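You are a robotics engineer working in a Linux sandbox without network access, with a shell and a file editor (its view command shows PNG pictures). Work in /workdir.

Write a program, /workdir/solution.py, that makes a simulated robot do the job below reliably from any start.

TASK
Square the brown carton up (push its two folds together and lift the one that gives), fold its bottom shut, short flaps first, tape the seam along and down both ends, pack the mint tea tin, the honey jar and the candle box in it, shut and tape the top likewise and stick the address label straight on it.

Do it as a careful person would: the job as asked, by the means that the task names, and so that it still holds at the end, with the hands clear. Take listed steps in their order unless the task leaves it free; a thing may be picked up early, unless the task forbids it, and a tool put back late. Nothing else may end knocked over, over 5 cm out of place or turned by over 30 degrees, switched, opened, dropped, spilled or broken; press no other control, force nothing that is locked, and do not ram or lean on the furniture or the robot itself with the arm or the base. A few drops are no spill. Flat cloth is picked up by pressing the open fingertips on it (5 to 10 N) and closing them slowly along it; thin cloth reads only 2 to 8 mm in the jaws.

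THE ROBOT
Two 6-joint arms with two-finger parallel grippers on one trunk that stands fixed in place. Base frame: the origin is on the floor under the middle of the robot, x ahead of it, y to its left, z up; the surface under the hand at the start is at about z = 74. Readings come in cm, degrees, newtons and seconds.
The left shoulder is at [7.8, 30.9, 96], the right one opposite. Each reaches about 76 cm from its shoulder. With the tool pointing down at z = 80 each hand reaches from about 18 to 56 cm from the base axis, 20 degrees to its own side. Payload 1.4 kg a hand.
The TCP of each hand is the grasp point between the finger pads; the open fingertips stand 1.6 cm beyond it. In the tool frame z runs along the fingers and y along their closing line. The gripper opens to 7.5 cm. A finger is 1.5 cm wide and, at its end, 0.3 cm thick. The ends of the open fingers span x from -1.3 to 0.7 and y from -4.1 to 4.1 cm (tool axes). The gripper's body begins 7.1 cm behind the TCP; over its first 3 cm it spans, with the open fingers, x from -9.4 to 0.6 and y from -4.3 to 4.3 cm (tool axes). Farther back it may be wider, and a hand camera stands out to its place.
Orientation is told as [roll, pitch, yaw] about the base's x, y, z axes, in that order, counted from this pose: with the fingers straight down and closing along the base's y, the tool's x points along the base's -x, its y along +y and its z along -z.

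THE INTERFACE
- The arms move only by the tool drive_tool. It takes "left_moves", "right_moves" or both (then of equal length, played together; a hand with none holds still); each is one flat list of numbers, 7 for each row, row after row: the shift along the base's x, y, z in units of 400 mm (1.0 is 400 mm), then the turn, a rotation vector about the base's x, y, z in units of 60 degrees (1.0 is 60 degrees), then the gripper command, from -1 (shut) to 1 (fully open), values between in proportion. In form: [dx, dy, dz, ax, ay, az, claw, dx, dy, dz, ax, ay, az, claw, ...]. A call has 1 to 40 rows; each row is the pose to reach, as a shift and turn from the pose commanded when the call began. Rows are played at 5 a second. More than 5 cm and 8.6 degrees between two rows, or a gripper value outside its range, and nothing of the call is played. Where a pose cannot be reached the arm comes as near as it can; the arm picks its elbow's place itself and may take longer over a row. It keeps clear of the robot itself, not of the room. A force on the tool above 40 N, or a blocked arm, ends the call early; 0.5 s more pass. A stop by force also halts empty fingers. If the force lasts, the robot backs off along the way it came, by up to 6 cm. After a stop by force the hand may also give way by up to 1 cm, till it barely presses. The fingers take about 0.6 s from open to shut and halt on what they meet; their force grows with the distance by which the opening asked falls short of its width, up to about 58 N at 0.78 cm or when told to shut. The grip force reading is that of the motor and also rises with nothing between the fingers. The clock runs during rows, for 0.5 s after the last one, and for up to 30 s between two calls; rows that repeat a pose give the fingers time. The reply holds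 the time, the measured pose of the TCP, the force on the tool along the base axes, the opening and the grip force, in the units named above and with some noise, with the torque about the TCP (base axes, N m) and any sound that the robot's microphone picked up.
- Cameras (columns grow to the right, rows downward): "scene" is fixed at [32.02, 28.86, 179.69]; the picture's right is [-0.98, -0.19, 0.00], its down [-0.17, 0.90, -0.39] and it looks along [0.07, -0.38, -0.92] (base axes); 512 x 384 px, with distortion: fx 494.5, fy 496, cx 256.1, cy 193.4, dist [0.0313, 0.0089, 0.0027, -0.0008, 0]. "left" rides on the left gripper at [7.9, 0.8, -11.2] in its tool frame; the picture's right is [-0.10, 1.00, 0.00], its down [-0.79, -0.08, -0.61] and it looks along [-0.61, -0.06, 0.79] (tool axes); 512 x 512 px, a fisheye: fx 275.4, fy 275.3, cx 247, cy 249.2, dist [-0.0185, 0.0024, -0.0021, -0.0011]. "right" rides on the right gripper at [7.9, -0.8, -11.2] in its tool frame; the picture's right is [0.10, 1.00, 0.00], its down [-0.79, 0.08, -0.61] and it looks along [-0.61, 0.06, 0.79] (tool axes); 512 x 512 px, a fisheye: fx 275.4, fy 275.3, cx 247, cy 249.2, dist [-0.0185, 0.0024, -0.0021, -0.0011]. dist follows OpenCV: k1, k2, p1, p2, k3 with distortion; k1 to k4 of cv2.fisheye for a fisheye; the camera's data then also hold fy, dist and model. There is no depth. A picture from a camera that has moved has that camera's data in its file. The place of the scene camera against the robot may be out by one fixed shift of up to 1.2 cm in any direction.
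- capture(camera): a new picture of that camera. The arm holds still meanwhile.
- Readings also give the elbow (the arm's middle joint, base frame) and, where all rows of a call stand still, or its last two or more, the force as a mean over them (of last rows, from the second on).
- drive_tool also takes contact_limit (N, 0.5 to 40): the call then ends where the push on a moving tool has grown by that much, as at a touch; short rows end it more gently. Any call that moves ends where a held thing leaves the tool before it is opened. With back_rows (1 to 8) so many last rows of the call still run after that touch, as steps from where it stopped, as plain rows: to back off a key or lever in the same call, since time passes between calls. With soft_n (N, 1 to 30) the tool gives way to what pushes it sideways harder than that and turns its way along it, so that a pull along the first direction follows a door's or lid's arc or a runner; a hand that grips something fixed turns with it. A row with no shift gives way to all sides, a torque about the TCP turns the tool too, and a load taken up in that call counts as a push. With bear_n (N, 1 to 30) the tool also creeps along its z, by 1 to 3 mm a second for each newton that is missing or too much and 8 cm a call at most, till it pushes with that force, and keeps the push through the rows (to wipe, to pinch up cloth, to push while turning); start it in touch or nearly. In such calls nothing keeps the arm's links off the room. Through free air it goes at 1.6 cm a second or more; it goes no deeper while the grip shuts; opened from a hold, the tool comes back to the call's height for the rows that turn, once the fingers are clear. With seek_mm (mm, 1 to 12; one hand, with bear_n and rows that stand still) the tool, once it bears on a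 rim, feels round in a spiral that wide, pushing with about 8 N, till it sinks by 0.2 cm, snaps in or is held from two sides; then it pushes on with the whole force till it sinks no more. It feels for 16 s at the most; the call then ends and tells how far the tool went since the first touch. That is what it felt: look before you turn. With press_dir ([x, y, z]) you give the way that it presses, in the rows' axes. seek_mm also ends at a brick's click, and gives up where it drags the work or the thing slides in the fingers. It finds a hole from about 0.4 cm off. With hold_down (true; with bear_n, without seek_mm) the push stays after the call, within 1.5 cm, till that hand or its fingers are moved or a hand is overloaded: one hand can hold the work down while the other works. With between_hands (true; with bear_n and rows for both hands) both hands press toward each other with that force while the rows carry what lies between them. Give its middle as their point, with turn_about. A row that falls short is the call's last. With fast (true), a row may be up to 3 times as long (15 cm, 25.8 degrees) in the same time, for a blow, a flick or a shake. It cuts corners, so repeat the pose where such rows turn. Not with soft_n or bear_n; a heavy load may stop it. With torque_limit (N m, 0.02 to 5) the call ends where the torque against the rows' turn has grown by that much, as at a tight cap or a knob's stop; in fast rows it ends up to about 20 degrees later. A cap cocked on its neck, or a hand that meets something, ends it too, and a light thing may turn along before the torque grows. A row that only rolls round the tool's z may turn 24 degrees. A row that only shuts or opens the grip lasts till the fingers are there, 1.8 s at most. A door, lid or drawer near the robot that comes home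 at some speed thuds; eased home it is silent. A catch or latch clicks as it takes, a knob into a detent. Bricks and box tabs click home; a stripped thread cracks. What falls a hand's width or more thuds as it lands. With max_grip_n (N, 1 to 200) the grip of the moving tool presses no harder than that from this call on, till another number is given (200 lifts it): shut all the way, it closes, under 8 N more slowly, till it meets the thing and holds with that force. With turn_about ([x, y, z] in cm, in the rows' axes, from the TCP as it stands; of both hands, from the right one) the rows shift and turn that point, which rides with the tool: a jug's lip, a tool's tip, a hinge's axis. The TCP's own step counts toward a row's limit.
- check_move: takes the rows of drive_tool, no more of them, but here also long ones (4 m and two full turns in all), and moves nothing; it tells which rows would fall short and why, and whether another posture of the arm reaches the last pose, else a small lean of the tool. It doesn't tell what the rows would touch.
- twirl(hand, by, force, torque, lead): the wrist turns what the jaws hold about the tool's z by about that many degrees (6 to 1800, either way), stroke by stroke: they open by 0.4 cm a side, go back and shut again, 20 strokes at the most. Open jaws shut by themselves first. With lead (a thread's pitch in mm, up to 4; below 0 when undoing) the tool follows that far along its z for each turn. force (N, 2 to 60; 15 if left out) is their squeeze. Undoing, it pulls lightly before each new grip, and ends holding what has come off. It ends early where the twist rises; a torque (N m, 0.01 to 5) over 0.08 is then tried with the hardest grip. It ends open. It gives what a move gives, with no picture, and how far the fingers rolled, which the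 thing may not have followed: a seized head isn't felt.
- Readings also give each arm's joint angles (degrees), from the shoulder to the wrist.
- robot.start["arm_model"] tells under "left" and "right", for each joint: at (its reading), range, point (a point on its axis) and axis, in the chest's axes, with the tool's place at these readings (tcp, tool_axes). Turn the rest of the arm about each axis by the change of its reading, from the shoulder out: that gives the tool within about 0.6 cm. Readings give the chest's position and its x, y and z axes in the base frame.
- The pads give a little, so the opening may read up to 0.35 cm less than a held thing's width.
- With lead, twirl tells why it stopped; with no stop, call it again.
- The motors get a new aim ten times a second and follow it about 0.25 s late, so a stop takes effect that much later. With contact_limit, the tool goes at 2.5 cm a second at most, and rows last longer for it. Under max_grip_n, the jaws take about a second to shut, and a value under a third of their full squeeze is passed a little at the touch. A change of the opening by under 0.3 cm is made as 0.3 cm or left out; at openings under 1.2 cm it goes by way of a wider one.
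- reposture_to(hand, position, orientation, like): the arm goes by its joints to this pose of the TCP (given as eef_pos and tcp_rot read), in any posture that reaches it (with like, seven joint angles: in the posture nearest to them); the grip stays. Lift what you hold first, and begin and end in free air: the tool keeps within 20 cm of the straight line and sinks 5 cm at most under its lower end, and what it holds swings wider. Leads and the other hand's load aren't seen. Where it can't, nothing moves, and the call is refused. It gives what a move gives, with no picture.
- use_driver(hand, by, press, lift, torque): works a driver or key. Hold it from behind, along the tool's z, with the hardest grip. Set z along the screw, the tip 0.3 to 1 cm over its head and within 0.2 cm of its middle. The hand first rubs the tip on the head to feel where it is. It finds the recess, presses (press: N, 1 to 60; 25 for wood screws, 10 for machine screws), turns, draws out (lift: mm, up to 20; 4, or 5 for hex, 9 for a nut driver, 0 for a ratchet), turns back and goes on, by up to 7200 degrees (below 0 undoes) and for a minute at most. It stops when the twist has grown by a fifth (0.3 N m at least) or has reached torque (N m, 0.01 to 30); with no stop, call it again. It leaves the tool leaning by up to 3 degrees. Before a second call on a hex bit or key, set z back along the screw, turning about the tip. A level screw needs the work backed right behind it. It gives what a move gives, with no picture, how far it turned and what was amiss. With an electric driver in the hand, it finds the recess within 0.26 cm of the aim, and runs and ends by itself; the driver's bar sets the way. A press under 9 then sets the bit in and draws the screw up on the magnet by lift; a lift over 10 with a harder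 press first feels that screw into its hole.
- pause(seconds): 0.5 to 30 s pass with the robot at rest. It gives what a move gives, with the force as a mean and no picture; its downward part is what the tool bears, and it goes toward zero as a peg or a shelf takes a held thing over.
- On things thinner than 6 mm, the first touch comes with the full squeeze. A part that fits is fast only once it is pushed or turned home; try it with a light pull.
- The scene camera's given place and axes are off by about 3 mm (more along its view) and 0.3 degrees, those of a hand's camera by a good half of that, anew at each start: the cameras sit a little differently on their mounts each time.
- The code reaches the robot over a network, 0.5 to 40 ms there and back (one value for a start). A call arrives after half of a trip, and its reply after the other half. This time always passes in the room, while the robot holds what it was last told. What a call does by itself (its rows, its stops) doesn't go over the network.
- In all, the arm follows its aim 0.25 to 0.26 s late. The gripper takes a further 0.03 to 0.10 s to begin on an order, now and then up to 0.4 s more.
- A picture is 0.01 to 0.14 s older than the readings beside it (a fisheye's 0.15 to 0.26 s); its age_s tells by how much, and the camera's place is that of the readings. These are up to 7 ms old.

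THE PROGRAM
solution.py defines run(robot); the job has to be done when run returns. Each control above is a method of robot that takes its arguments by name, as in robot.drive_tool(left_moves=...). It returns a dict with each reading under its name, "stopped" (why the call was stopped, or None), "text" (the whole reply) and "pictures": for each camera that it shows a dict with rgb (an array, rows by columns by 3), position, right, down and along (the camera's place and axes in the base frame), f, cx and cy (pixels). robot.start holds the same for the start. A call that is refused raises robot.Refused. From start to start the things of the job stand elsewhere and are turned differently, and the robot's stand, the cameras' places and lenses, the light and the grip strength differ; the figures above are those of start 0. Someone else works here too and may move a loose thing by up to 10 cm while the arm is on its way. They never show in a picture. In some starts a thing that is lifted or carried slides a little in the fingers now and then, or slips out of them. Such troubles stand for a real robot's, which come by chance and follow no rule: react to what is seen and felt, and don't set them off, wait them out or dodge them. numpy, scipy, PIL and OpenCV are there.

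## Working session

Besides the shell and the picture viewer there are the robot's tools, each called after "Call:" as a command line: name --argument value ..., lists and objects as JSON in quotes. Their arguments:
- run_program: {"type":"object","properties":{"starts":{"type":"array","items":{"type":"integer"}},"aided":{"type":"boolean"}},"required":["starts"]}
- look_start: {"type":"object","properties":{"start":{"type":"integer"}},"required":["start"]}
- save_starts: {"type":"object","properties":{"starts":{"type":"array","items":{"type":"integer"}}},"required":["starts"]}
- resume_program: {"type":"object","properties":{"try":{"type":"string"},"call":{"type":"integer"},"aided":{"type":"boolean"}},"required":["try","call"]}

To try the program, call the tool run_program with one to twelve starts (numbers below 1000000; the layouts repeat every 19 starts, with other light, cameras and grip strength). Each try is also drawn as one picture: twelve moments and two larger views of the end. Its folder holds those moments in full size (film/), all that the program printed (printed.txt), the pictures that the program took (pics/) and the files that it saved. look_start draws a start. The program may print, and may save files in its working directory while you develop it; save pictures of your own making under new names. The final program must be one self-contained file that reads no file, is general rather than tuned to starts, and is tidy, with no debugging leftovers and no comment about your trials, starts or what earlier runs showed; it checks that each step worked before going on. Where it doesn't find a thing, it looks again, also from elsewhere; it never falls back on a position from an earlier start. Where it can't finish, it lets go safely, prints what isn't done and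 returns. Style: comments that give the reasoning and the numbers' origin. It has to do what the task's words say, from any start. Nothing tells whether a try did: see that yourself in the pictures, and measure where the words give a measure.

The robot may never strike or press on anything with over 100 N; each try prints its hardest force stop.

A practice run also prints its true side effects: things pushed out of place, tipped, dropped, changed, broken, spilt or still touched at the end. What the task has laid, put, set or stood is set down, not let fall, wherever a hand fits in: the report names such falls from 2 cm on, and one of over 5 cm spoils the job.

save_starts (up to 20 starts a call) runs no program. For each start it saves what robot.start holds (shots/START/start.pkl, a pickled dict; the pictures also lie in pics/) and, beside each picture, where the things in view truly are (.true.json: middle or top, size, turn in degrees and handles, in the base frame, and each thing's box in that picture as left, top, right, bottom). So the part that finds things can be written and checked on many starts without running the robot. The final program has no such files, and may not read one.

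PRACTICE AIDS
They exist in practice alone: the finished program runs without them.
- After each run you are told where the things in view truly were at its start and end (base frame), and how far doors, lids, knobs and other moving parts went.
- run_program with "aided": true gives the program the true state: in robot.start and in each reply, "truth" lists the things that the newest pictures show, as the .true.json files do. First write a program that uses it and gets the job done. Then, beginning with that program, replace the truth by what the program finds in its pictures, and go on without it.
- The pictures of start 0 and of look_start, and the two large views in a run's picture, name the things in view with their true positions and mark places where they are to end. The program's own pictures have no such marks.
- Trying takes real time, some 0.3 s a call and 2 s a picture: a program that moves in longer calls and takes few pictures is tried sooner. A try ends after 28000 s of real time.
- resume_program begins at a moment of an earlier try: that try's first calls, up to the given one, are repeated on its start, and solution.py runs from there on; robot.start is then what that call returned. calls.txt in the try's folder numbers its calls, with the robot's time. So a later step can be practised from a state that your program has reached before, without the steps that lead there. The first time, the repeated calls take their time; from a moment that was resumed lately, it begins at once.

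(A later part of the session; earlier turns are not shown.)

```bash
cd /workdir && ls && wc -l p/*.py src/*.py && cat build.py && cat p/a_base.py
```

```text
ba.py
ba2.py
ba3.py
ba4.py
ba5.py
build.py
cal.py
dry.py
fake.py
fitf.py
fitm.py
last.sh
lay.py
mont.py
over.py
p
pics
runs
short.sh
shots
sol.py
solution.py
src
start0
t.py
v
zoom.py
  205 p/a_base.py
  255 p/b_robot.py
  205 p/c_plan.py
   92 p/d_calib.py
   49 p/z_dev.py
   29 src/base0.py
  163 src/bot.py
   46 src/cam.py
  399 src/dev.py
   25 src/exp.py
  168 src/geo.py
   75 src/kin.py
   70 src/kin_old.py
 1781 total
"""build.py [final]: joins the parts into solution.py (and sol.py, the dev build for offline tools)."""
import glob, sys
parts = sorted(glob.glob('/workdir/p/[a-y]_*.py')); body = '\n\n'.join(open(f).read() for f in parts)
dev = body + '\n\n' + open('/workdir/p/z_dev.py').read()
open('/workdir/sol.py', 'w').write(dev)
open('/workdir/solution.py', 'w').write(body if 'final' in sys.argv else dev)
"""Makes up a flat carton, packs three goods in it, tapes it shut and labels it.

The arms' readings are off by up to some centimetres, so the program first calibrates both arms from their cameras.
After that every step goes the same way: look, plan the hands' postures against a box model of the room, move,
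and look again to see whether it worked. Lengths are in cm, angles in degrees, forces in N.
"""
import math
from dataclasses import dataclass, replace

import cv2
import numpy as np
from scipy.spatial.transform import Rotation, Slerp


class Trouble(Exception):
    """A step could not be planned or did not work."""


class Stopped(Trouble):
    """The robot ended a move early."""


# ---------------------------------------------------------------- geometry

X, Y, Z = np.eye(3)
TABLE = 74.0


def vec(*values):
    return np.array(values, float)


def norm(v):
    return np.linalg.norm(v, axis=-1)


def unit(v):
    return v / norm(v)[..., None]


def dot(a, b):
    return (a * b).sum(-1)


def sin(degrees):
    return np.sin(np.radians(degrees))


def cos(degrees):
    return np.cos(np.radians(degrees))


def wrap(angle, period=360):
    return (angle + period / 2) % period - period / 2


def about(axis, degrees):
    """Rotation matrices about the x, y or z axis (0, 1, 2), one for each angle given."""
    R = np.zeros(np.shape(degrees) + (3, 3))
    i, j = (axis + 1) % 3, (axis + 2) % 3
    R[..., axis, axis] = 1
    R[..., i, i] = R[..., j, j] = cos(degrees)
    R[..., j, i] = sin(degrees)
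    R[..., i, j] = -R[..., j, i]
    return R


def rx(degrees):
    return about(0, degrees)


def ry(degrees):
    return about(1, degrees)


def rz(degrees):
    return about(2, degrees)


def turned(rotation_vector):
    return Rotation.from_rotvec(rotation_vector, degrees=True).as_matrix()


def rotvec(R):
    return Rotation.from_matrix(R).as_rotvec(degrees=True)


def apply(R, v):
    return (R @ v[..., None])[..., 0]


def frame(z, x):
    """The rotation with this z axis whose x axis is nearest to x."""
    z = unit(z)
    x = unit(x - z * (x @ z))
    return np.column_stack([x, np.cross(z, x), z])


def grid(*axes):
    return np.stack(np.meshgrid(*axes, indexing='ij'), -1).reshape(-1, len(axes)).astype(float)


def steps_between(a, b, step, turn):
    return max(1, math.ceil(max(norm(b[0] - a[0]) / step, norm(rotvec(b[1] @ a[1].T)) / turn)))


def between(a, b, count):
    """Evenly spaced poses (position, rotation) after a, up to b."""
    w = rotvec(b[1] @ a[1].T)
    return [(a[0] + (b[0] - a[0]) * t, turned(w * t) @ a[1]) for t in np.arange(1, count + 1) / count]


def box(centre, size, R=np.eye(3)):
    return vec(*centre), R, vec(*size) / 2


def bar(a, b, width):
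    return box((a + b) / 2, (width, width, norm(b - a) + width / 2), frame(b - a, vec(0.01, 0.02, 1)))


def box_distance(points, boxes):
    """Distance of each point to the nearest box, negative inside it."""
    points = points.astype(np.float32)
    least = np.full(points.shape[:-1], 99, np.float32)
    for centre, R, half in boxes:
        out = np.abs(points @ R.astype(np.float32) - (centre @ R).astype(np.float32)) - half.astype(np.float32)
        most = np.maximum(np.maximum(out[..., 0], out[..., 1]), out[..., 2])
        out = np.maximum(out, 0)
        least = np.minimum(least, np.where(most > 0, np.sqrt(np.einsum('...i,...i', out, out)), most))
    return least


def search(cost, low, high, tries=3000, rounds=5):
    """Least cost within bounds, by random tries that narrow round the best few. cost takes rows of parameters."""
    rng = np.random.default_rng(0)
    low, high = vec(*low), vec(*high)
    x = rng.uniform(low, high, (tries, len(low)))
    f = cost(x)
    for i in range(rounds):
        best = np.argsort(f)[:max(2, 24 >> i)]
        spread = np.minimum(high - low, 90) * 0.12 * 0.65 ** i
        new = np.clip(x[rng.choice(best, 240)] + rng.normal(0, spread, (240, len(low))), low, high)
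        x, f = np.vstack([x[best], new]), np.r_[f[best], cost(new)]
    return x[f.argmin()], f.min()


# ---------------------------------------------------------------- kinematics

# Link lengths and joint ranges as robot.start["arm_model"] has them, for the six joints that move.
# side is +1 for the left arm and -1 for the right one, which is its mirror image.
UPPER_ARM, FOREARM, WRIST_LINK, ELBOW_BEND = 26.4, 25.22, 7.41, 13.76
WRIST = vec(-4.395, 0, -16.6)          # where the last two axes cross, in the tool frame
Q_MIN, Q_MAX = vec(-148, -88, 2, -88, 2, -118), vec(173, 118, 175, 88, 178, 118)
DOWN = np.diag([-1.0, 1.0, -1.0])      # the tool's axes at roll = pitch = yaw = 0
TIP = vec(-0.3, 0, 1.6)                # the middle of the fingers' ends, in the tool frame


def shoulder(side):
    return vec(6, 30 * side, 96)


def chain(side, q):
    """Tool position and rotation for joint angles q, with a point on each joint's axis and that axis."""
    swing = rz(-side * q[..., 0])
    outward, across = swing[..., 0], swing[..., 1]

    def link(pitch, length):
        return length * (outward * sin(pitch)[..., None] + Z * cos(pitch)[..., None])

    pitch = q[..., 1:4].sum(-1)
    base = shoulder(side) + 0 * outward
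    hinge = base + 2 * outward
    elbow = hinge + link(q[..., 1], UPPER_ARM)
    knuckle = elbow + link(q[..., 1] + q[..., 2] - ELBOW_BEND, FOREARM)
    wrist = knuckle + link(pitch, WRIST_LINK)
    last = swing @ ry(pitch)
    R = last @ rx(-side * (q[..., 4] - 90)) @ rz(-side * q[..., 5])
    axes = [-side * Z, across, across, across, -side * last[..., 0], -side * R[..., 2]]
    return wrist - R @ WRIST, R, [base, hinge, elbow, knuckle, wrist, wrist], axes


def forward(side, q):
    return chain(side, q)[:2]


def inverse(side, p, R):
    """Joint angles for tool poses, elbow up. Out of reach the elbow comes out straight."""
    wrist = p + R @ WRIST - shoulder(side)
    azimuth = np.degrees(np.arctan2(wrist[..., 1], wrist[..., 0]))
    swing, z = rz(azimuth), R[..., 2]
    pitch = (np.degrees(np.arctan2(dot(z, swing[..., 0]), z[..., 2])) + 30) % 360 - 30
    q5 = 90 + side * np.degrees(np.arcsin(np.clip(dot(z, swing[..., 1]), -1, 1)))
    axis5 = (swing @ ry(pitch))[..., 0]
    q6 = side * np.degrees(np.arctan2(dot(axis5, R[..., 1]), dot(axis5, R[..., 0])))
    out = np.hypot(wrist[..., 0], wrist[..., 1]) - 2 - WRIST_LINK * sin(pitch)
    up = wrist[..., 2] - WRIST_LINK * cos(pitch)
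    bend = np.degrees(np.arccos(np.clip((out ** 2 + up ** 2 - UPPER_ARM ** 2 - FOREARM ** 2) / (2 * UPPER_ARM * FOREARM), -1, 1)))
    q2 = np.degrees(np.arctan2(out, up) - np.arctan2(FOREARM * sin(bend), UPPER_ARM + FOREARM * cos(bend)))
    q3 = bend + ELBOW_BEND
    return np.stack([-side * azimuth, q2, q3, pitch - q2 - q3, q5, q6], -1)


def tip_at(point, R):
    """The tool pose that puts the fingertips at this point."""
    return point - R @ TIP, R
```

```bash
cd /workdir && cat p/b_robot.py
```

```text
# ---------------------------------------------------------------- arms

# The joints are springs. These stiffnesses (N m/rad), link masses (kg) and the friction in Arm.lead are fitted to
# the difference between commanded and measured joint angles.
STIFFNESS = vec(80, 80, 80, 10, 10, 10)
MASSES = (1.2, 1.0, 0.45, 0.35, 0.75)
TRIM_LIMIT = vec(4, 4, 4, 12, 12, 8)      # degrees of extra lead, about 12 N at the fingertips
NO_FORCE = np.zeros(3)


class Arm:
    """One arm. Joint angles are always those that it reports; poses are where the tool truly is."""

    def __init__(self, name, reply):
        self.name, self.side = name, 1 if name == 'left' else -1
        self.offsets, self.shift = np.zeros(6), np.zeros(3)       # of the joints' zeros and of the whole arm
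        self.eye_shift, self.eye_turn = np.zeros(3), np.eye(3)    # of the camera on its mount
        self.let_go()
        self.read(reply)
        self.rest()
        self.grip = self.gap

    def let_go(self):
        self.held = np.zeros((0, 4))      # balls (x, y, z, radius) that fill what it carries, in the tool frame
        self.load = (0, np.zeros(3))      # that thing's weight and centre of mass

    def read(self, reply):
        angles = Rotation.from_euler('xyz', reply[self.name + '_tcp_rot'], degrees=True)
        self.reading = vec(*reply[self.name + '_eef_pos']), angles.as_matrix() @ DOWN
        # Both are rounded, so their mean is finer than either. The third of the seven joints never moves.
        self.q = (inverse(self.side, *self.reading) + np.delete(reply[self.name + '_joint angles'], 2)) / 2
        self.gap = reply[self.name + '_finger_gap']

    def rest(self):
        """Takes the place where the arm stands as its aim, as the robot does after a stop."""
        self.command, self.aim = self.reading, self.q.copy()
        self.heading, self.trim = np.zeros(6), np.zeros(6)

    def pose_at(self, q):
        p, R = forward(self.side, q + self.offsets)
        return p + self.shift, R

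    @property
    def pose(self):
        return self.pose_at(self.q)

    @property
    def goal(self):
        return self.pose_at(self.aim)

    @property
    def tip(self):
        p, R = self.pose
        return p + R @ TIP

    @property
    def lag(self):
        """How far the fingertips stand from their aim: the surest sign of contact on these soft arms."""
        p, R = self.goal
        return self.tip - p - R @ TIP

    def margin(self, q):
        """Degrees to the nearest joint limit, which binds the true and the reported angle, or to a stretched elbow."""
        low, high = q + np.minimum(self.offsets, 0), q + np.maximum(self.offsets, 0)
        return np.minimum(np.minimum(low - Q_MIN, Q_MAX - high).min(-1) - 1.5, low[..., 2] - 34)

    def solve(self, p, R):
        q = inverse(self.side, p - self.shift, R) - self.offsets
        return q, self.margin(q)

    def lead(self, q, heading, push):
        """How far the command must lie beyond q for the arm to get there and push with this force (and torque)."""
        p, R, joints, axes = chain(self.side, q + self.offsets)

        def torques(point, force):
            return vec(*[np.cross(point - joint, force) @ axis for joint, axis in zip(joints, axes)]) / 100

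        wanted = torques(p, push[:3]) + torques(p + R @ self.load[1], Z * self.load[0])
        if len(push) == 6:
            wanted += np.array(axes) @ push[3:] / 100
        # Friction grows with the weight that a joint bears.
        middles = ((joints[1] + joints[2]) / 2, (joints[2] + joints[3]) / 2, joints[3], joints[4], joints[4] + R @ vec(0.5, 0, 6))
        borne = sum(torques(c, Z * 9.8 * m) * (np.arange(6) <= i + 1) for i, (m, c) in enumerate(zip(MASSES, middles)))
        friction = vec(0.3, 0.25, 0.3, 0.5, 0.58, 0.55) + vec(0, 0.11, 0.11, 0.4, 1.2, 0) * abs(borne)
        return np.degrees(wanted / STIFFNESS) + heading * friction + vec(0, 0, -0.2, 0, 0, 0) + self.trim


class Rig:
    """The robot's controls in terms of true poses and of forces."""

    def __init__(self, robot):
        self.robot = robot
        self.left, self.right = self.arms = Arm('left', robot.start), Arm('right', robot.start)
        self.scene_shift, self.scene_turn = np.zeros(3), np.eye(3)
        self.heard = ''

    def other(self, arm):
        return self.right if arm is self.left else self.left

    def capture(self, name):
        return Camera(name, self.robot.capture(camera=name)['pictures'][name], self)

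    def play(self, rows, **options):
        """Runs {arm: [(joint angles, force), ...]}, all lists equally long."""
        commands = {}
        for arm, own in rows.items():
            before, heading, commands[arm] = arm.aim, arm.heading, []
            for q, push in own:
                # Friction turns round as soon as a joint has gone a tenth of a degree the other way.
                heading = np.clip(heading + (q - before) / 0.1, -1, 1)
                ahead = np.clip(q + arm.lead(q, heading, push), Q_MIN + 0.3, Q_MAX - 0.3)
                commands[arm].append((forward(arm.side, ahead), q, heading))
                before = q
        # The lead may stretch a row beyond the 5 cm and 8.6 degrees that are allowed.
        sequence, last = [], {arm: arm.command for arm in rows}
        for row in zip(*commands.values()):
            row = dict(zip(rows, row))
            count = max(steps_between(last[arm], row[arm][0], 4.9, 8.4) for arm in rows)
            parts = {arm: between(last[arm], row[arm][0], count) for arm in rows}
            sequence += [{arm: (parts[arm][i], *row[arm][1:]) for arm in rows} for i in range(count)]
            last = {arm: row[arm][0] for arm in rows}
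        for i in range(0, len(sequence), 40):
            self.drive(sequence[i:i + 40], options)

    def drive(self, part, options):
        moves = {}
        for arm in part[0]:
            p0, R0 = arm.command
            poses = [row[arm][0] for row in part]
            moves[arm.name + '_moves'] = [float(v) for p, R in poses
                                          for v in (*(p - p0) / 40, *rotvec(R @ R0.T) / 60, arm.grip / 3.75 - 1)]
        try:
            reply = self.robot.drive_tool(**moves, **options)
        except self.robot.Refused as refusal:
            raise Stopped(str(refusal))
        for arm in self.arms:
            arm.read(reply)
        lines = reply['text'].split('\n')
        self.heard += ' '.join(line for line in lines if line.startswith('heard'))
        why = reply['stopped'] or ' '.join(line for line in lines if 'out of reach' in line or 'would meet' in line)
        for arm in part[0]:
            arm.command, arm.aim, arm.heading = part[-1][arm]
            if why:
                arm.rest()
        if why:
            raise Stopped(why)

    def follow(self, paths, step=1.0, hold=0, steer=(), **options):
        """Takes each arm in {arm: [(position, rotation[, force]), ...]} through its poses, in straight lines.

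        Arms in steer make up for their lag every third row, and so overcome a resistance that isn't known.
        """
        rows, last = {arm: [] for arm in paths}, {arm: arm.goal for arm in paths}
        for poses in zip(*paths.values()):
            count = max(steps_between(last[arm], pose, step, min(3 * step + 1.5, 7)) for arm, pose in zip(paths, poses))
            for arm, pose in zip(paths, poses):
                for p, R in between(last[arm], pose, count):
                    q, margin = arm.solve(p, R)
                    if margin < -1:
                        raise Trouble(f'the {arm.name} arm cannot reach {p.round()}')
                    rows[arm].append((q, pose[2] if len(pose) > 2 else NO_FORCE))
                last[arm] = pose
        rows = {arm: own + own[-1:] * hold for arm, own in rows.items()}
        total = len(next(iter(rows.values())))
        chunk = 3 if steer else total
        for i in range(0, total, chunk):
            self.play({arm: own[i:i + chunk] for arm, own in rows.items()}, **options)
            for arm in steer:
                arm.trim = np.clip(arm.trim + 0.8 * (arm.aim - arm.q), -TRIM_LIMIT, TRIM_LIMIT)

    def move(self, arm, *poses, **options):
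        self.follow({arm: poses}, **options)

    def shift(self, arm, by, **options):
        p, R = arm.goal
        self.move(arm, (p + by, R), **options)

    def settle(self, arm):
        """Works off the few millimetres by which an arm comes to rest beside its aim."""
        for _ in range(3):
            if norm(arm.lag) < 0.15:
                break
            arm.trim = np.clip(arm.trim + 0.8 * (arm.aim - arm.q), -TRIM_LIMIT, TRIM_LIMIT)
            self.move(arm, arm.goal, hold=1)

    def jaws(self, arm, gap, **options):
        arm.grip = float(np.clip(gap, 0, 7.5))
        self.move(arm, arm.goal, hold=6 if gap == 0 else 3, **options)


# ---------------------------------------------------------------- cameras

# What the shut gripper covers of its own camera's picture, and the fisheye's image circle.
GRIPPER_OUTLINE = np.array([(245, 200), (272, 243), (316, 298), (330, 335), (388, 338), (388, 422), (338, 457), (338, 512),
                            (156, 512), (156, 457), (104, 422), (104, 338), (162, 335), (176, 295), (218, 243)])
HAND_MASK = cv2.fillPoly(cv2.circle(np.zeros((512, 512), np.uint8), (247, 249), 292, 255, -1), [GRIPPER_OUTLINE], 0)


class Camera:
    """One picture with the lens and the place that it was taken from."""

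    def __init__(self, name, data, rig):
        self.name, self.rgb = name, data['rgb']
        self.focal, self.centre = vec(data['f'], data.get('fy', data['f'])), vec(data['cx'], data['cy'])
        self.lens, self.fisheye = vec(*data.get('dist', [0] * 5)), data.get('model') == 'fisheye'
        u, _, vt = np.linalg.svd(np.column_stack([data['right'], data['down'], data['along']]))
        self.given = vec(*data['position']), u @ vt
        self.postures = {arm.name: (arm.q.copy(), arm.gap) for arm in rig.arms}
        self.mask = HAND_MASK if self.fisheye else np.full(self.rgb.shape[:2], 255, np.uint8)
        for arm in rig.arms:
            if arm.name == name:
                p, R = arm.reading
                self.given = (self.given[0] - p) @ R, R.T @ self.given[1]
        self.place(rig)

    def place(self, rig):
        """Sets the camera's true pose from the rig's calibration."""
        if self.name == 'scene':
            self.p, self.R = self.given[0] + rig.scene_shift, rig.scene_turn @ self.given[1]
        else:
            arm = getattr(rig, self.name)
            p, R = arm.pose_at(self.postures[self.name][0])
            self.p, self.R = p + R @ (self.given[0] + arm.eye_shift), R @ arm.eye_turn @ self.given[1]

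    def distort(self, x, y):
        k = self.lens
        r2 = x * x + y * y
        gain = 1 + r2 * (k[0] + r2 * (k[1] + r2 * k[4]))
        return np.stack([x * gain + 2 * k[2] * x * y + k[3] * (r2 + 2 * x * x), y * gain + k[2] * (r2 + 2 * y * y) + 2 * k[3] * x * y], -1)

    def stretch(self, angle):
        k, a2 = self.lens, angle * angle
        return 1 + a2 * (k[0] + a2 * (k[1] + a2 * (k[2] + a2 * k[3])))

    def project(self, points):
        c = (points - self.p) @ self.R
        if self.fisheye:
            r = np.hypot(c[..., 0], c[..., 1]) + 1e-9
            angle = np.minimum(np.arctan2(r, c[..., 2]), 1.4)
            return c[..., :2] * (angle * self.stretch(angle) / r)[..., None] * self.focal + self.centre
        depth = np.maximum(c[..., 2], 1)
        return self.distort(np.clip(c[..., 0] / depth, -2, 2), np.clip(c[..., 1] / depth, -2, 2)) * self.focal + self.centre

    def rays(self, pixels):
        """Unit vectors toward these pixels, in the camera's axes."""
        seen = (pixels - self.centre) / self.focal
        if self.fisheye:
            r = angle = norm(seen) + 1e-9
            for _ in range(6):
                angle = r / self.stretch(angle)
            return np.c_[seen * (np.sin(angle) / r)[:, None], np.cos(angle)]
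        ideal = seen
        for _ in range(6):
            ideal = ideal + seen - self.distort(*ideal.T)
        return unit(np.c_[ideal, np.ones(len(ideal))])
```

```bash
cd /workdir && cat p/c_plan.py p/d_calib.py p/z_dev.py
```

```text
# ---------------------------------------------------------------- clearance and paths

# The robot's own platform, mast and head, measured in its pictures, and the table.
PLATFORM = box((0, 0, 84), (31.6, 90, 8.4))
BODY = [PLATFORM, box((-4.6, 0, 115), (7, 7, 60)), box((-3, 0, 146), (20, 26, 16))]
TABLE_TOP = box((60, 0, TABLE - 5), (90, 200, 10))
EYE = vec(7.9, 0.8, -11.2)             # the left hand's camera in its tool frame; the right one's is mirrored

# Tool rotations to choose from: every 10 degrees of lean, and every 15 degrees about the fingers.
ROTATIONS = np.array([rz(way) @ ry(-lean) @ rz(roll - way) @ DOWN for lean in range(0, 100, 10)
                      for way in np.arange(0, 360, 360 / max(1, round(30 * sin(lean)))) for roll in range(0, 360, 15)])


def hand_balls(side, gap):
    """Balls (x, y, z, radius) that outline the hand in the tool frame.

    A finger is a wedge: from its end it thickens by 21 degrees on the outside and widens by 55 degrees toward -x.
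    """
    balls, half = [], gap / 2
    for back in (0, 1, 2, 3.2, 4.5, 5.9):
        thick, wide = 0.3 + 0.39 * back, 1.1 + 1.45 * back
        balls += [(x, y, 1.6 - back, 0) for x in np.linspace(0.3, 0.3 - wide, 2 + int(back / 2)) for y in (-half - thick, half + thick)]
        r, cores = (0.9 * thick, [0]) if gap < 1 else (thick / 2, [-half - thick / 2, half + thick / 2])
        balls += [(x, y, 1.6 - back, r) for x in np.linspace(0.3 - r, 0.3 - wide + 1.8 * r, 3) for y in cores if back]
    rails = ((-5.3, max(3.6, half + 1.9)), (-7.5, 3.5))
    balls += [(x, y, z, 0.8) for x in np.linspace(-8.7, -0.3, 5) for z, wide in rails for y in np.linspace(-wide, wide, 5)]
    balls += [(-4.4, 0, z, 3.0) for z in (-10, -12.5, -15, -17.5)]
    balls += [(8.6, 0.8 * side, -12.1, 1.9), (5.2, 0.5 * side, -12, 1.1), (2, 0.3 * side, -11.6, 1.1)]
    return np.array(balls)


def forearm_start(joints, axes):
    """The forearm is cranked: it starts beside the elbow."""
    d = joints[3] - joints[2]
    return joints[3] - (d * cos(ELBOW_BEND) + np.cross(axes[1], d) * sin(ELBOW_BEND)) * cos(ELBOW_BEND)


def arm_balls(side, q, hand):
    """Centres, for each row of q, and radii of the hand's balls and of 12 more along the arm, the upper arm's last."""
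    p, R, joints, axes = chain(side, q)
    crank = forearm_start(joints, axes)
    links = [joints[4] + (joints[3] - joints[4]) * t for t in (0.4, 1)]
    links += [joints[3] + (crank - joints[3]) * t for t in (0.17, 0.34, 0.5, 0.67, 0.84)]
    links += [joints[2] + (joints[1] - joints[2]) * t for t in (0.2, 0.4, 0.6)] + [joints[2], crank]
    centres = np.concatenate([p[:, None] + hand[:, :3] @ R.transpose(0, 2, 1), np.stack(links, 1)], 1)
    return centres, np.r_[hand[:, 3], [4.2] * 10, 6, 6]


def link_boxes(side, q, gap, shift=0):
    p, R, joints, axes = chain(side, q)
    crank = forearm_start(joints, axes)
    hand = (((-1.5, 0, 0.1), (4, gap + 2, 3)), ((-3.5, 0, -3), (8, gap + 5, 3)), ((-4.5, 0, -6.4), (10, max(10, gap + 5.7), 4)),
            ((-4.4, 0, -14), (6, 6, 12)), ((6.5, 0.8 * side, -11.7), (8, 4.5, 4.5)))
    boxes = [box(p + R @ vec(*centre), size, R) for centre, size in hand]
    boxes += [bar(joints[3], joints[4], 6.5), bar(crank, joints[3], 7), bar(joints[1], joints[2], 7.5),
              box((joints[2] + crank) / 2, (10, 10, 15), frame(crank - joints[2], axes[1]))]
    return [(centre + shift, axes, half) for centre, axes, half in boxes]


@dataclass
class Space:
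    """What an arm has to keep clear of."""
    things: list
    work: list = ()        # what the fingertips are to touch: the nearer to them, the less room is asked for
    guarded: list = ()     # the other arm as the robot believes it to stand, which its own guard goes by

    def plus(self, things=(), work=()):
        return Space([*self.things, *things], [*self.work, *work], self.guarded)

    def beside(self, arm, q=None, gap=None):
        """The same with this arm standing in it."""
        q, gap = arm.aim if q is None else q, arm.grip if gap is None else gap
        p, R = arm.pose_at(q)
        held = [box(p + R @ ball[:3], [1.8 * ball[3]] * 3, R) for ball in arm.held]
        return Space([*self.things, *link_boxes(arm.side, q + arm.offsets, gap, arm.shift), *held], self.work, link_boxes(arm.side, q, gap))


def clearance(arm, q, gap, space):
    """The least distance between the arm and the things in space, for each row of q."""
    q, bare = np.atleast_2d(q), hand_balls(arm.side, gap)
    hand = np.vstack([bare, arm.held])
    centres, radii = arm_balls(arm.side, q + arm.offsets, hand)
    centres += arm.shift
    room = box_distance(centres, space.things) - radii
    if len(space.work):
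        far = np.r_[norm(np.c_[hand[:, 0], abs(hand[:, 1]) - gap / 2, hand[:, 2]] - TIP), [30] * 12]
        near = box_distance(centres, space.work) - radii + 0.3 * (far < 3)
        room = np.minimum(room, np.where(far < 1.5, 9, near * np.maximum(1, 10 / np.maximum(far, 1))))
    centres, radii = arm_balls(arm.side, q, bare)
    guard = (box_distance(centres, space.guarded) - radii).min(1) - 1
    platform = (box_distance(centres[:, :-5], [PLATFORM]) - radii[:-5]).min(1) - 0.5
    return np.minimum(room.min(1), np.minimum(guard, platform))


def strain(margin, room=2.0):
    """Cost of a posture: nothing with 12 degrees to the joints' limits and 2 cm of room."""
    return np.where(margin < 1, 999, np.maximum(2 - margin / 6, 0) ** 2 + 9 * np.maximum(2 - room, 0) ** 2)


def thread(arm, stages, gap=0, stiff=1.0, keep=400):
    """Picks one pose of each stage (positions, rotations, costs, space) so that all fit and the joints move little.

    Returns the poses and their total cost.
    """
    layers = []
    for positions, rotations, costs, space in stages:
        positions = np.broadcast_to(positions, (len(rotations), 3))
        q, margin = arm.solve(positions, rotations)
        costs = costs + 0 * margin
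        ok = np.flatnonzero(margin >= 1)
        if not len(ok):
            raise Trouble(f'the {arm.name} arm cannot reach {positions[0].round()}')
        # Clearance is dear, so it is reckoned for a random share of the candidates when there are very many.
        ok = ok[np.argsort(strain(margin[ok]) + costs[ok] + np.random.default_rng(0).uniform(0, 2, len(ok)))[:4 * keep]]
        cost = strain(margin[ok], clearance(arm, q[ok], gap, space)) + costs[ok]
        best = np.argsort(cost)[:keep]
        ok, cost, back = ok[best], cost[best], None
        if layers:
            q0, cost0 = layers[-1][2:4]
            ways = cost0 + stiff * (dot(q[ok], q[ok])[:, None] + dot(q0, q0) - 2 * q[ok] @ q0.T) / 900
            back, cost = ways.argmin(1), cost + ways.min(1)
        layers.append((positions[ok], rotations[ok], q[ok], cost, back))
    k = layers[-1][3].argmin()
    total, poses = layers[-1][3][k], []
    for positions, rotations, _, _, back in layers[::-1]:
        poses.append((positions[k], rotations[k]))
        k = None if back is None else back[k]
    return poses[::-1], total


def track(arm, points, spaces, costs=0, rotations=ROTATIONS, gap=0, stiff=2.0):
    """A tool rotation for each of the points that the fingertips are to pass, and the cost of them all."""
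    stages = [(point - rotations @ TIP, rotations, costs, space) for point, space in zip(points, spaces)]
    poses, total = thread(arm, stages, gap, stiff)
    return [R for _, R in poses], total


def blend(keys, rotations):
    """A function that interpolates the rotations given at these values of its argument."""
    order = np.argsort(keys)
    slerp = Slerp(vec(*keys)[order], Rotation.from_matrix(np.array(rotations)[order]))
    return lambda key: slerp(np.clip(key, min(keys), max(keys))).as_matrix()


def joint_line(side, q0, q1, step, turn):
    """Postures on the straight line in joint space, no farther apart than this at the tool."""
    p, R = forward(side, q0 + np.linspace(0, 1, 9)[:, None] * (q1 - q0))
    longest = max(norm(np.diff(p, axis=0)).max() / step, norm(rotvec(R[1:] @ R[:-1].transpose(0, 2, 1))).max() / turn)
    count = max(1, math.ceil(8 * longest))
    return q0 + np.arange(1, count + 1)[:, None] / count * (q1 - q0)


def find_path(arm, q0, q1, gap, space, upright=None, room=2.0):
    """Postures to pass on the way to q1. upright: a direction in the tool frame that is to stay within 40 degrees of up."""
    ends = np.array([q0, q1])
    end_room, end_places = clearance(arm, ends, gap, space), forward(arm.side, ends)[0]

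    def free(a, b):
        q = joint_line(arm.side, a, b, 1.5, 4)
        p, R = arm.pose_at(q)
        # Where an end lies close to something, the room asked for grows with the distance from that end.
        needed = (end_room - 0.25 + 0.15 * norm(forward(arm.side, q)[0][:, None] - end_places)).min(1)
        level = upright is None or (R @ upright)[:, 2].min() > cos(40)
        return level and (clearance(arm, q, gap, space) >= np.minimum(needed, room)).all()

    if free(q0, q1):
        return [q1]
    rng = np.random.default_rng(1)
    from_start, to_end = [], []
    for i in range(600):
        p, R = arm.pose_at(q0 + (q1 - q0) * rng.choice([0, 1, rng.random()]))
        spread = 1 + i / 60
        via, margin = arm.solve(p + rng.normal(0, 3 * spread, 3) + Z * rng.uniform(3, 12) - R[:, 2] * rng.uniform(0, 8),
                                turned(rng.normal(0, 6 * spread, 3)) @ R)
        if margin < 3 or abs(via[4] - 90) > 78 or clearance(arm, via, gap, space)[0] < room:
            continue
        first, last = free(q0, via), free(via, q1)
        if first and last:
            return [via, q1]
        for second in to_end[-6:] if first else ():
            if free(via, second):
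                return [via, second, q1]
        for before in from_start[-6:] if last else ():
            if free(before, via):
                return [before, via, q1]
        from_start += [via] * first
        to_end += [via] * last
    raise Trouble(f'no free way for the {arm.name} arm')


def travel(rig, arm, pose, space, gap=None, upright=None, hold=1):
    """Takes an arm through free air to a pose."""
    q, margin = arm.solve(*pose)
    if margin < -1:
        raise Trouble(f'the {arm.name} arm cannot reach {pose[0].round()}')
    gap = arm.grip if gap is None else gap
    path = find_path(arm, arm.aim, q, max(gap, arm.gap), space.beside(rig.other(arm)), upright)
    postures = np.vstack([joint_line(arm.side, a, b, 3.5, 7) for a, b in zip([arm.aim] + path, path)] + [q] * hold)
    arm.grip, arm.trim = gap, np.zeros(6)
    rig.play({arm: [(posture, NO_FORCE) for posture in postures]})


def park(rig, arm, space):
    """Takes an arm out to its own side, high over the table and out of the other's way."""
    travel(rig, arm, arm.pose_at(vec(-35, -10, 98, 72, 90, 0)), space, gap=0)
# ---------------------------------------------------------------- calibration

# Before anything has been seen: nothing on the table is over 8 cm high, except for the leaflet on its stand at the back.
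UNSEEN = Space(BODY + [box((60, 0, TABLE), (90, 200, 16)), box((62, -17, 87.3), (1, 66, 32.8), ry(36))])


def calibration_postures(arm, count):
    """Postures that spread all joints over the range that the job uses, with the camera toward the back of the table."""
    q = np.random.default_rng(1).uniform((-25, -20, 45, -40, 35, -105), (65, 60, 140, 75, 145, 105), (12000, 6))
    p, R = forward(arm.side, q)
    inside = (abs(p - vec(38, 15 * arm.side, 96)) < vec(14, 40, 8)).all(1) & (R[:, 2, 2] < -0.2)
    facing = dot(R @ vec(-0.35, 0, 0.94), unit(vec(60, -15, 80) - p - R @ EYE)) > 0.72
    q = q[inside & facing]
    left = list(q[clearance(arm, q, 0, UNSEEN) > 4.5][:count])
    order = [arm.aim]
    while left:
        order.append(left.pop(int(np.argmin([abs(posture - order[-1]).max() for posture in left]))))
    return order[1:]


def matched_rays(views):
    """SIFT matches between all pairs of views: both views' numbers, and both rays in their cameras' axes."""
    found = []
    for view in views:
        sift = cv2.SIFT_create(1200, contrastThreshold=0.02, enable_precise_upscale=True)
        points, looks = sift.detectAndCompute(cv2.cvtColor(view.rgb, cv2.COLOR_RGB2GRAY), view.mask)
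        found.append((view.rays(np.array([point.pt for point in points])), np.sqrt(looks / looks.sum(1, keepdims=True))))
    rows = []
    for i, (rays_i, looks_i) in enumerate(found):
        for j, (rays_j, looks_j) in enumerate(found[:i]):
            alike = looks_i @ looks_j.T
            own, partner = np.arange(len(alike)), alike.argmax(1)
            best, mutual = alike[own, partner], alike.argmax(0)[partner] == own
            alike[own, partner] = 0
            good = mutual & (1 - best < 0.6 * (1 - alike.max(1)))
            if good.sum() >= 8:
                rows.append(np.c_[np.tile((i, j), (good.sum(), 1)), rays_i[good], rays_j[partner[good]]])
    rows = np.vstack(rows)
    rows = rows[::max(1, len(rows) // 10000)]
    return rows[:, 0].astype(int), rows[:, 1].astype(int), rows[:, 2:5], rows[:, 5:]


def ray_misses(views, matches):
    """By how many pixels each pair of rays misses, and the point where they come closest."""
    i, j, a, b = matches
    places, axes = np.array([view.p for view in views]), np.array([view.R for view in views])
    a, b, baseline = apply(axes[i], a), apply(axes[j], b), places[j] - places[i]
    plane_a, plane_b, across = np.cross(baseline, a), np.cross(baseline, b), np.cross(a, b)
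    miss = 275 * dot(plane_a, b) / np.sqrt(dot(plane_a, plane_a) + dot(plane_b, plane_b) + 1e-6)
    return miss, places[i] + a * (dot(plane_b, across) / (dot(across, across) + 1e-9))[:, None]


def fit_rig(rig, views):
    """Sets the joints' zeros, the arms' shifts and the cameras' mounts so that matching rays meet.

    Returns the matched points in space.
    """
    matches = matched_rays(views)
    # Spread of each unknown beforehand, after what the robot's description says: first the scene camera, then each arm.
    spread = np.r_[[0.8] * 3, [0.3] * 3, np.tile([6] * 6 + [3] * 3 + [0.25] * 3 + [0.2] * 3, 2)]

    def misses(x):
        rig.scene_shift, rig.scene_turn = x[:3], turned(x[3:6])
        for arm, own in zip(rig.arms, x[6:].reshape(2, -1)):
            arm.offsets, arm.shift, arm.eye_shift, arm.eye_turn = own[:6], own[6:9], own[9:12], turned(own[12:])
        for view in views:
            view.place(rig)
        return ray_misses(views, matches)

    x = np.zeros(len(spread))
    for scale in np.repeat((30, 15, 8, 4, 2, 1, 0.7, 0.7), 2):      # pixels beyond which a match counts less and less
        miss = misses(x)[0]
        weight = 0.3 / scale / (1 + (miss / scale) ** 2)
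        slopes = np.array([(misses(x + d)[0] - miss) * 1000 * weight for d in np.eye(len(x)) / 1000])
        x = x - np.linalg.solve(slopes @ slopes.T + np.diag(spread ** -2), slopes @ (miss * weight) + x / spread ** 2)
    miss, points = misses(x)
    if (abs(miss) < 2).mean() < 0.4:
        raise Trouble('the cameras do not agree with one another')
    return points[abs(miss) < 1]


def calibration_views(rig, count=16):
    for arm in rig.arms:
        park(rig, arm, UNSEEN)
    views = [rig.capture('scene')]
    for arm in rig.arms:
        for q in calibration_postures(arm, count):
            # Three rows at rest, because a hand camera's picture is up to a quarter of a second old.
            travel(rig, arm, arm.pose_at(q), UNSEEN, hold=3)
            views.append(rig.capture(arm.name))
        park(rig, arm, UNSEEN)
    return views
# ---------------------------------------------------------------- DEV ONLY
import pickle, sys, time, contextlib, traceback, os
np.set_printoptions(precision=1, suppress=True, linewidth=200)
class Dev:
    n = 0; truth = {}; fresh = {}; pics = []; calls = 0
def note_truth(reply):
    Dev.fresh = {t['name'].replace('brown carton ', ''): t for t in reply.get('truth', [])}; Dev.truth.update(Dev.fresh)
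def fmt(v, d=1): return ' '.join(f'{x:.{d}f}' for x in v)
def flaps_text():
    T = Dev.fresh; sh = lambda k: ''.join(w[0].upper() if w == 'back' else w[0] for w in k.split()[:2])
    out = [f"{sh(k)}={t['now']:.0f}" for k, t in sorted(T.items(), key=lambda k: k[0].split()[1:]) if 'now' in t and 'flap' in k and abs(t['now']) > 1.5 and not ('bottom' in k and abs(t['now'] - 90) < 0.5)]
    for k in ('left wall', 'right wall', 'back wall'):
        if k in T: out.append('th=%.0f' % (T[k]['now'] if k[0] != 'b' else 180 - T[k]['now'])); break
    if 'brown carton' in T: t = T['brown carton']; out.append(f"{fmt(t['centre'])} y{t['yaw']:.0f} t{t['tilt']}")
    return ' '.join(out)
class Spy:
    def __init__(s, robot): s.r = robot; s.start = robot.start; s.Refused = robot.Refused; note_truth(robot.start)
    def __getattr__(s, k):
        def call(**kw):
            r = getattr(s.r, k)(**kw); Dev.n += 1; note_truth(r); Dev.reply = r; return r
        return call
_drive, _capture = Rig.drive, Rig.capture
def drive(self, part, options):
    try: _drive(self, part, options)
    finally:
        extra = [l for l in Dev.reply['text'].split('\n') if not l.startswith(('clock', 'left_', 'right_', 'chest', 'left joints', 'right joints'))]
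        print(f'[{Dev.n}]', ' | '.join(f"{a.name[0]} {fmt(a.goal[0] + a.goal[1] @ TIP)} e {fmt(a.lag)} F {fmt(Dev.reply[a.name + '_force'], 0)}" + (f' gap {a.gap}' if abs(a.gap - a.grip) > 0.15 else '') for a in part[0]), '|', flaps_text(), *(['!!', Dev.reply['stopped'], *extra] if extra or Dev.reply['stopped'] else []))
def capture(self, name):
    c = _capture(self, name); c.truth = dict(Dev.truth); c.fresh = set(Dev.fresh); c.n = Dev.n; Dev.pics.append(c); return c
Rig.drive, Rig.capture = drive, capture
class Pickler(pickle.Pickler):
    def persistent_id(s, o):
        if isinstance(o, Spy): return 'robot'
        if isinstance(o, type) and o.__name__ in globals() and globals()[o.__name__] is o and o.__module__ == __name__: return 'class:' + o.__name__
def save(obj, path):
    with open(path, 'wb') as f: Pickler(f).dump(obj)
def load(path, robot=None):
    with open(path, 'rb') as f:
        u = pickle.Unpickler(f); u.persistent_load = lambda k: robot if k == 'robot' else globals()[k[6:]]; return u.load()
def dev_main(robot):
    rig = Rig(robot); views = calibration_views(rig); t = time.process_time(); points = fit_rig(rig, views); print('fit', time.process_time() - t)
    for a in rig.arms: print(a.name, a.offsets, a.shift, a.eye_shift)
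    print('scene', rig.scene_shift); save((rig, points, Dev.truth, Dev.n), 'rig.pkl')
def run(robot):
    t = time.time()
    with open('out.txt', 'w', buffering=1) as f, contextlib.redirect_stdout(f):
        try: dev_main(Spy(robot))
        except Exception: traceback.print_exc(file=f); sys.stderr.write('EXC\n')
    save(Dev.pics, 'pics.pkl'); print('wall', round(time.time() - t), 'cpu', round(time.process_time()))
```

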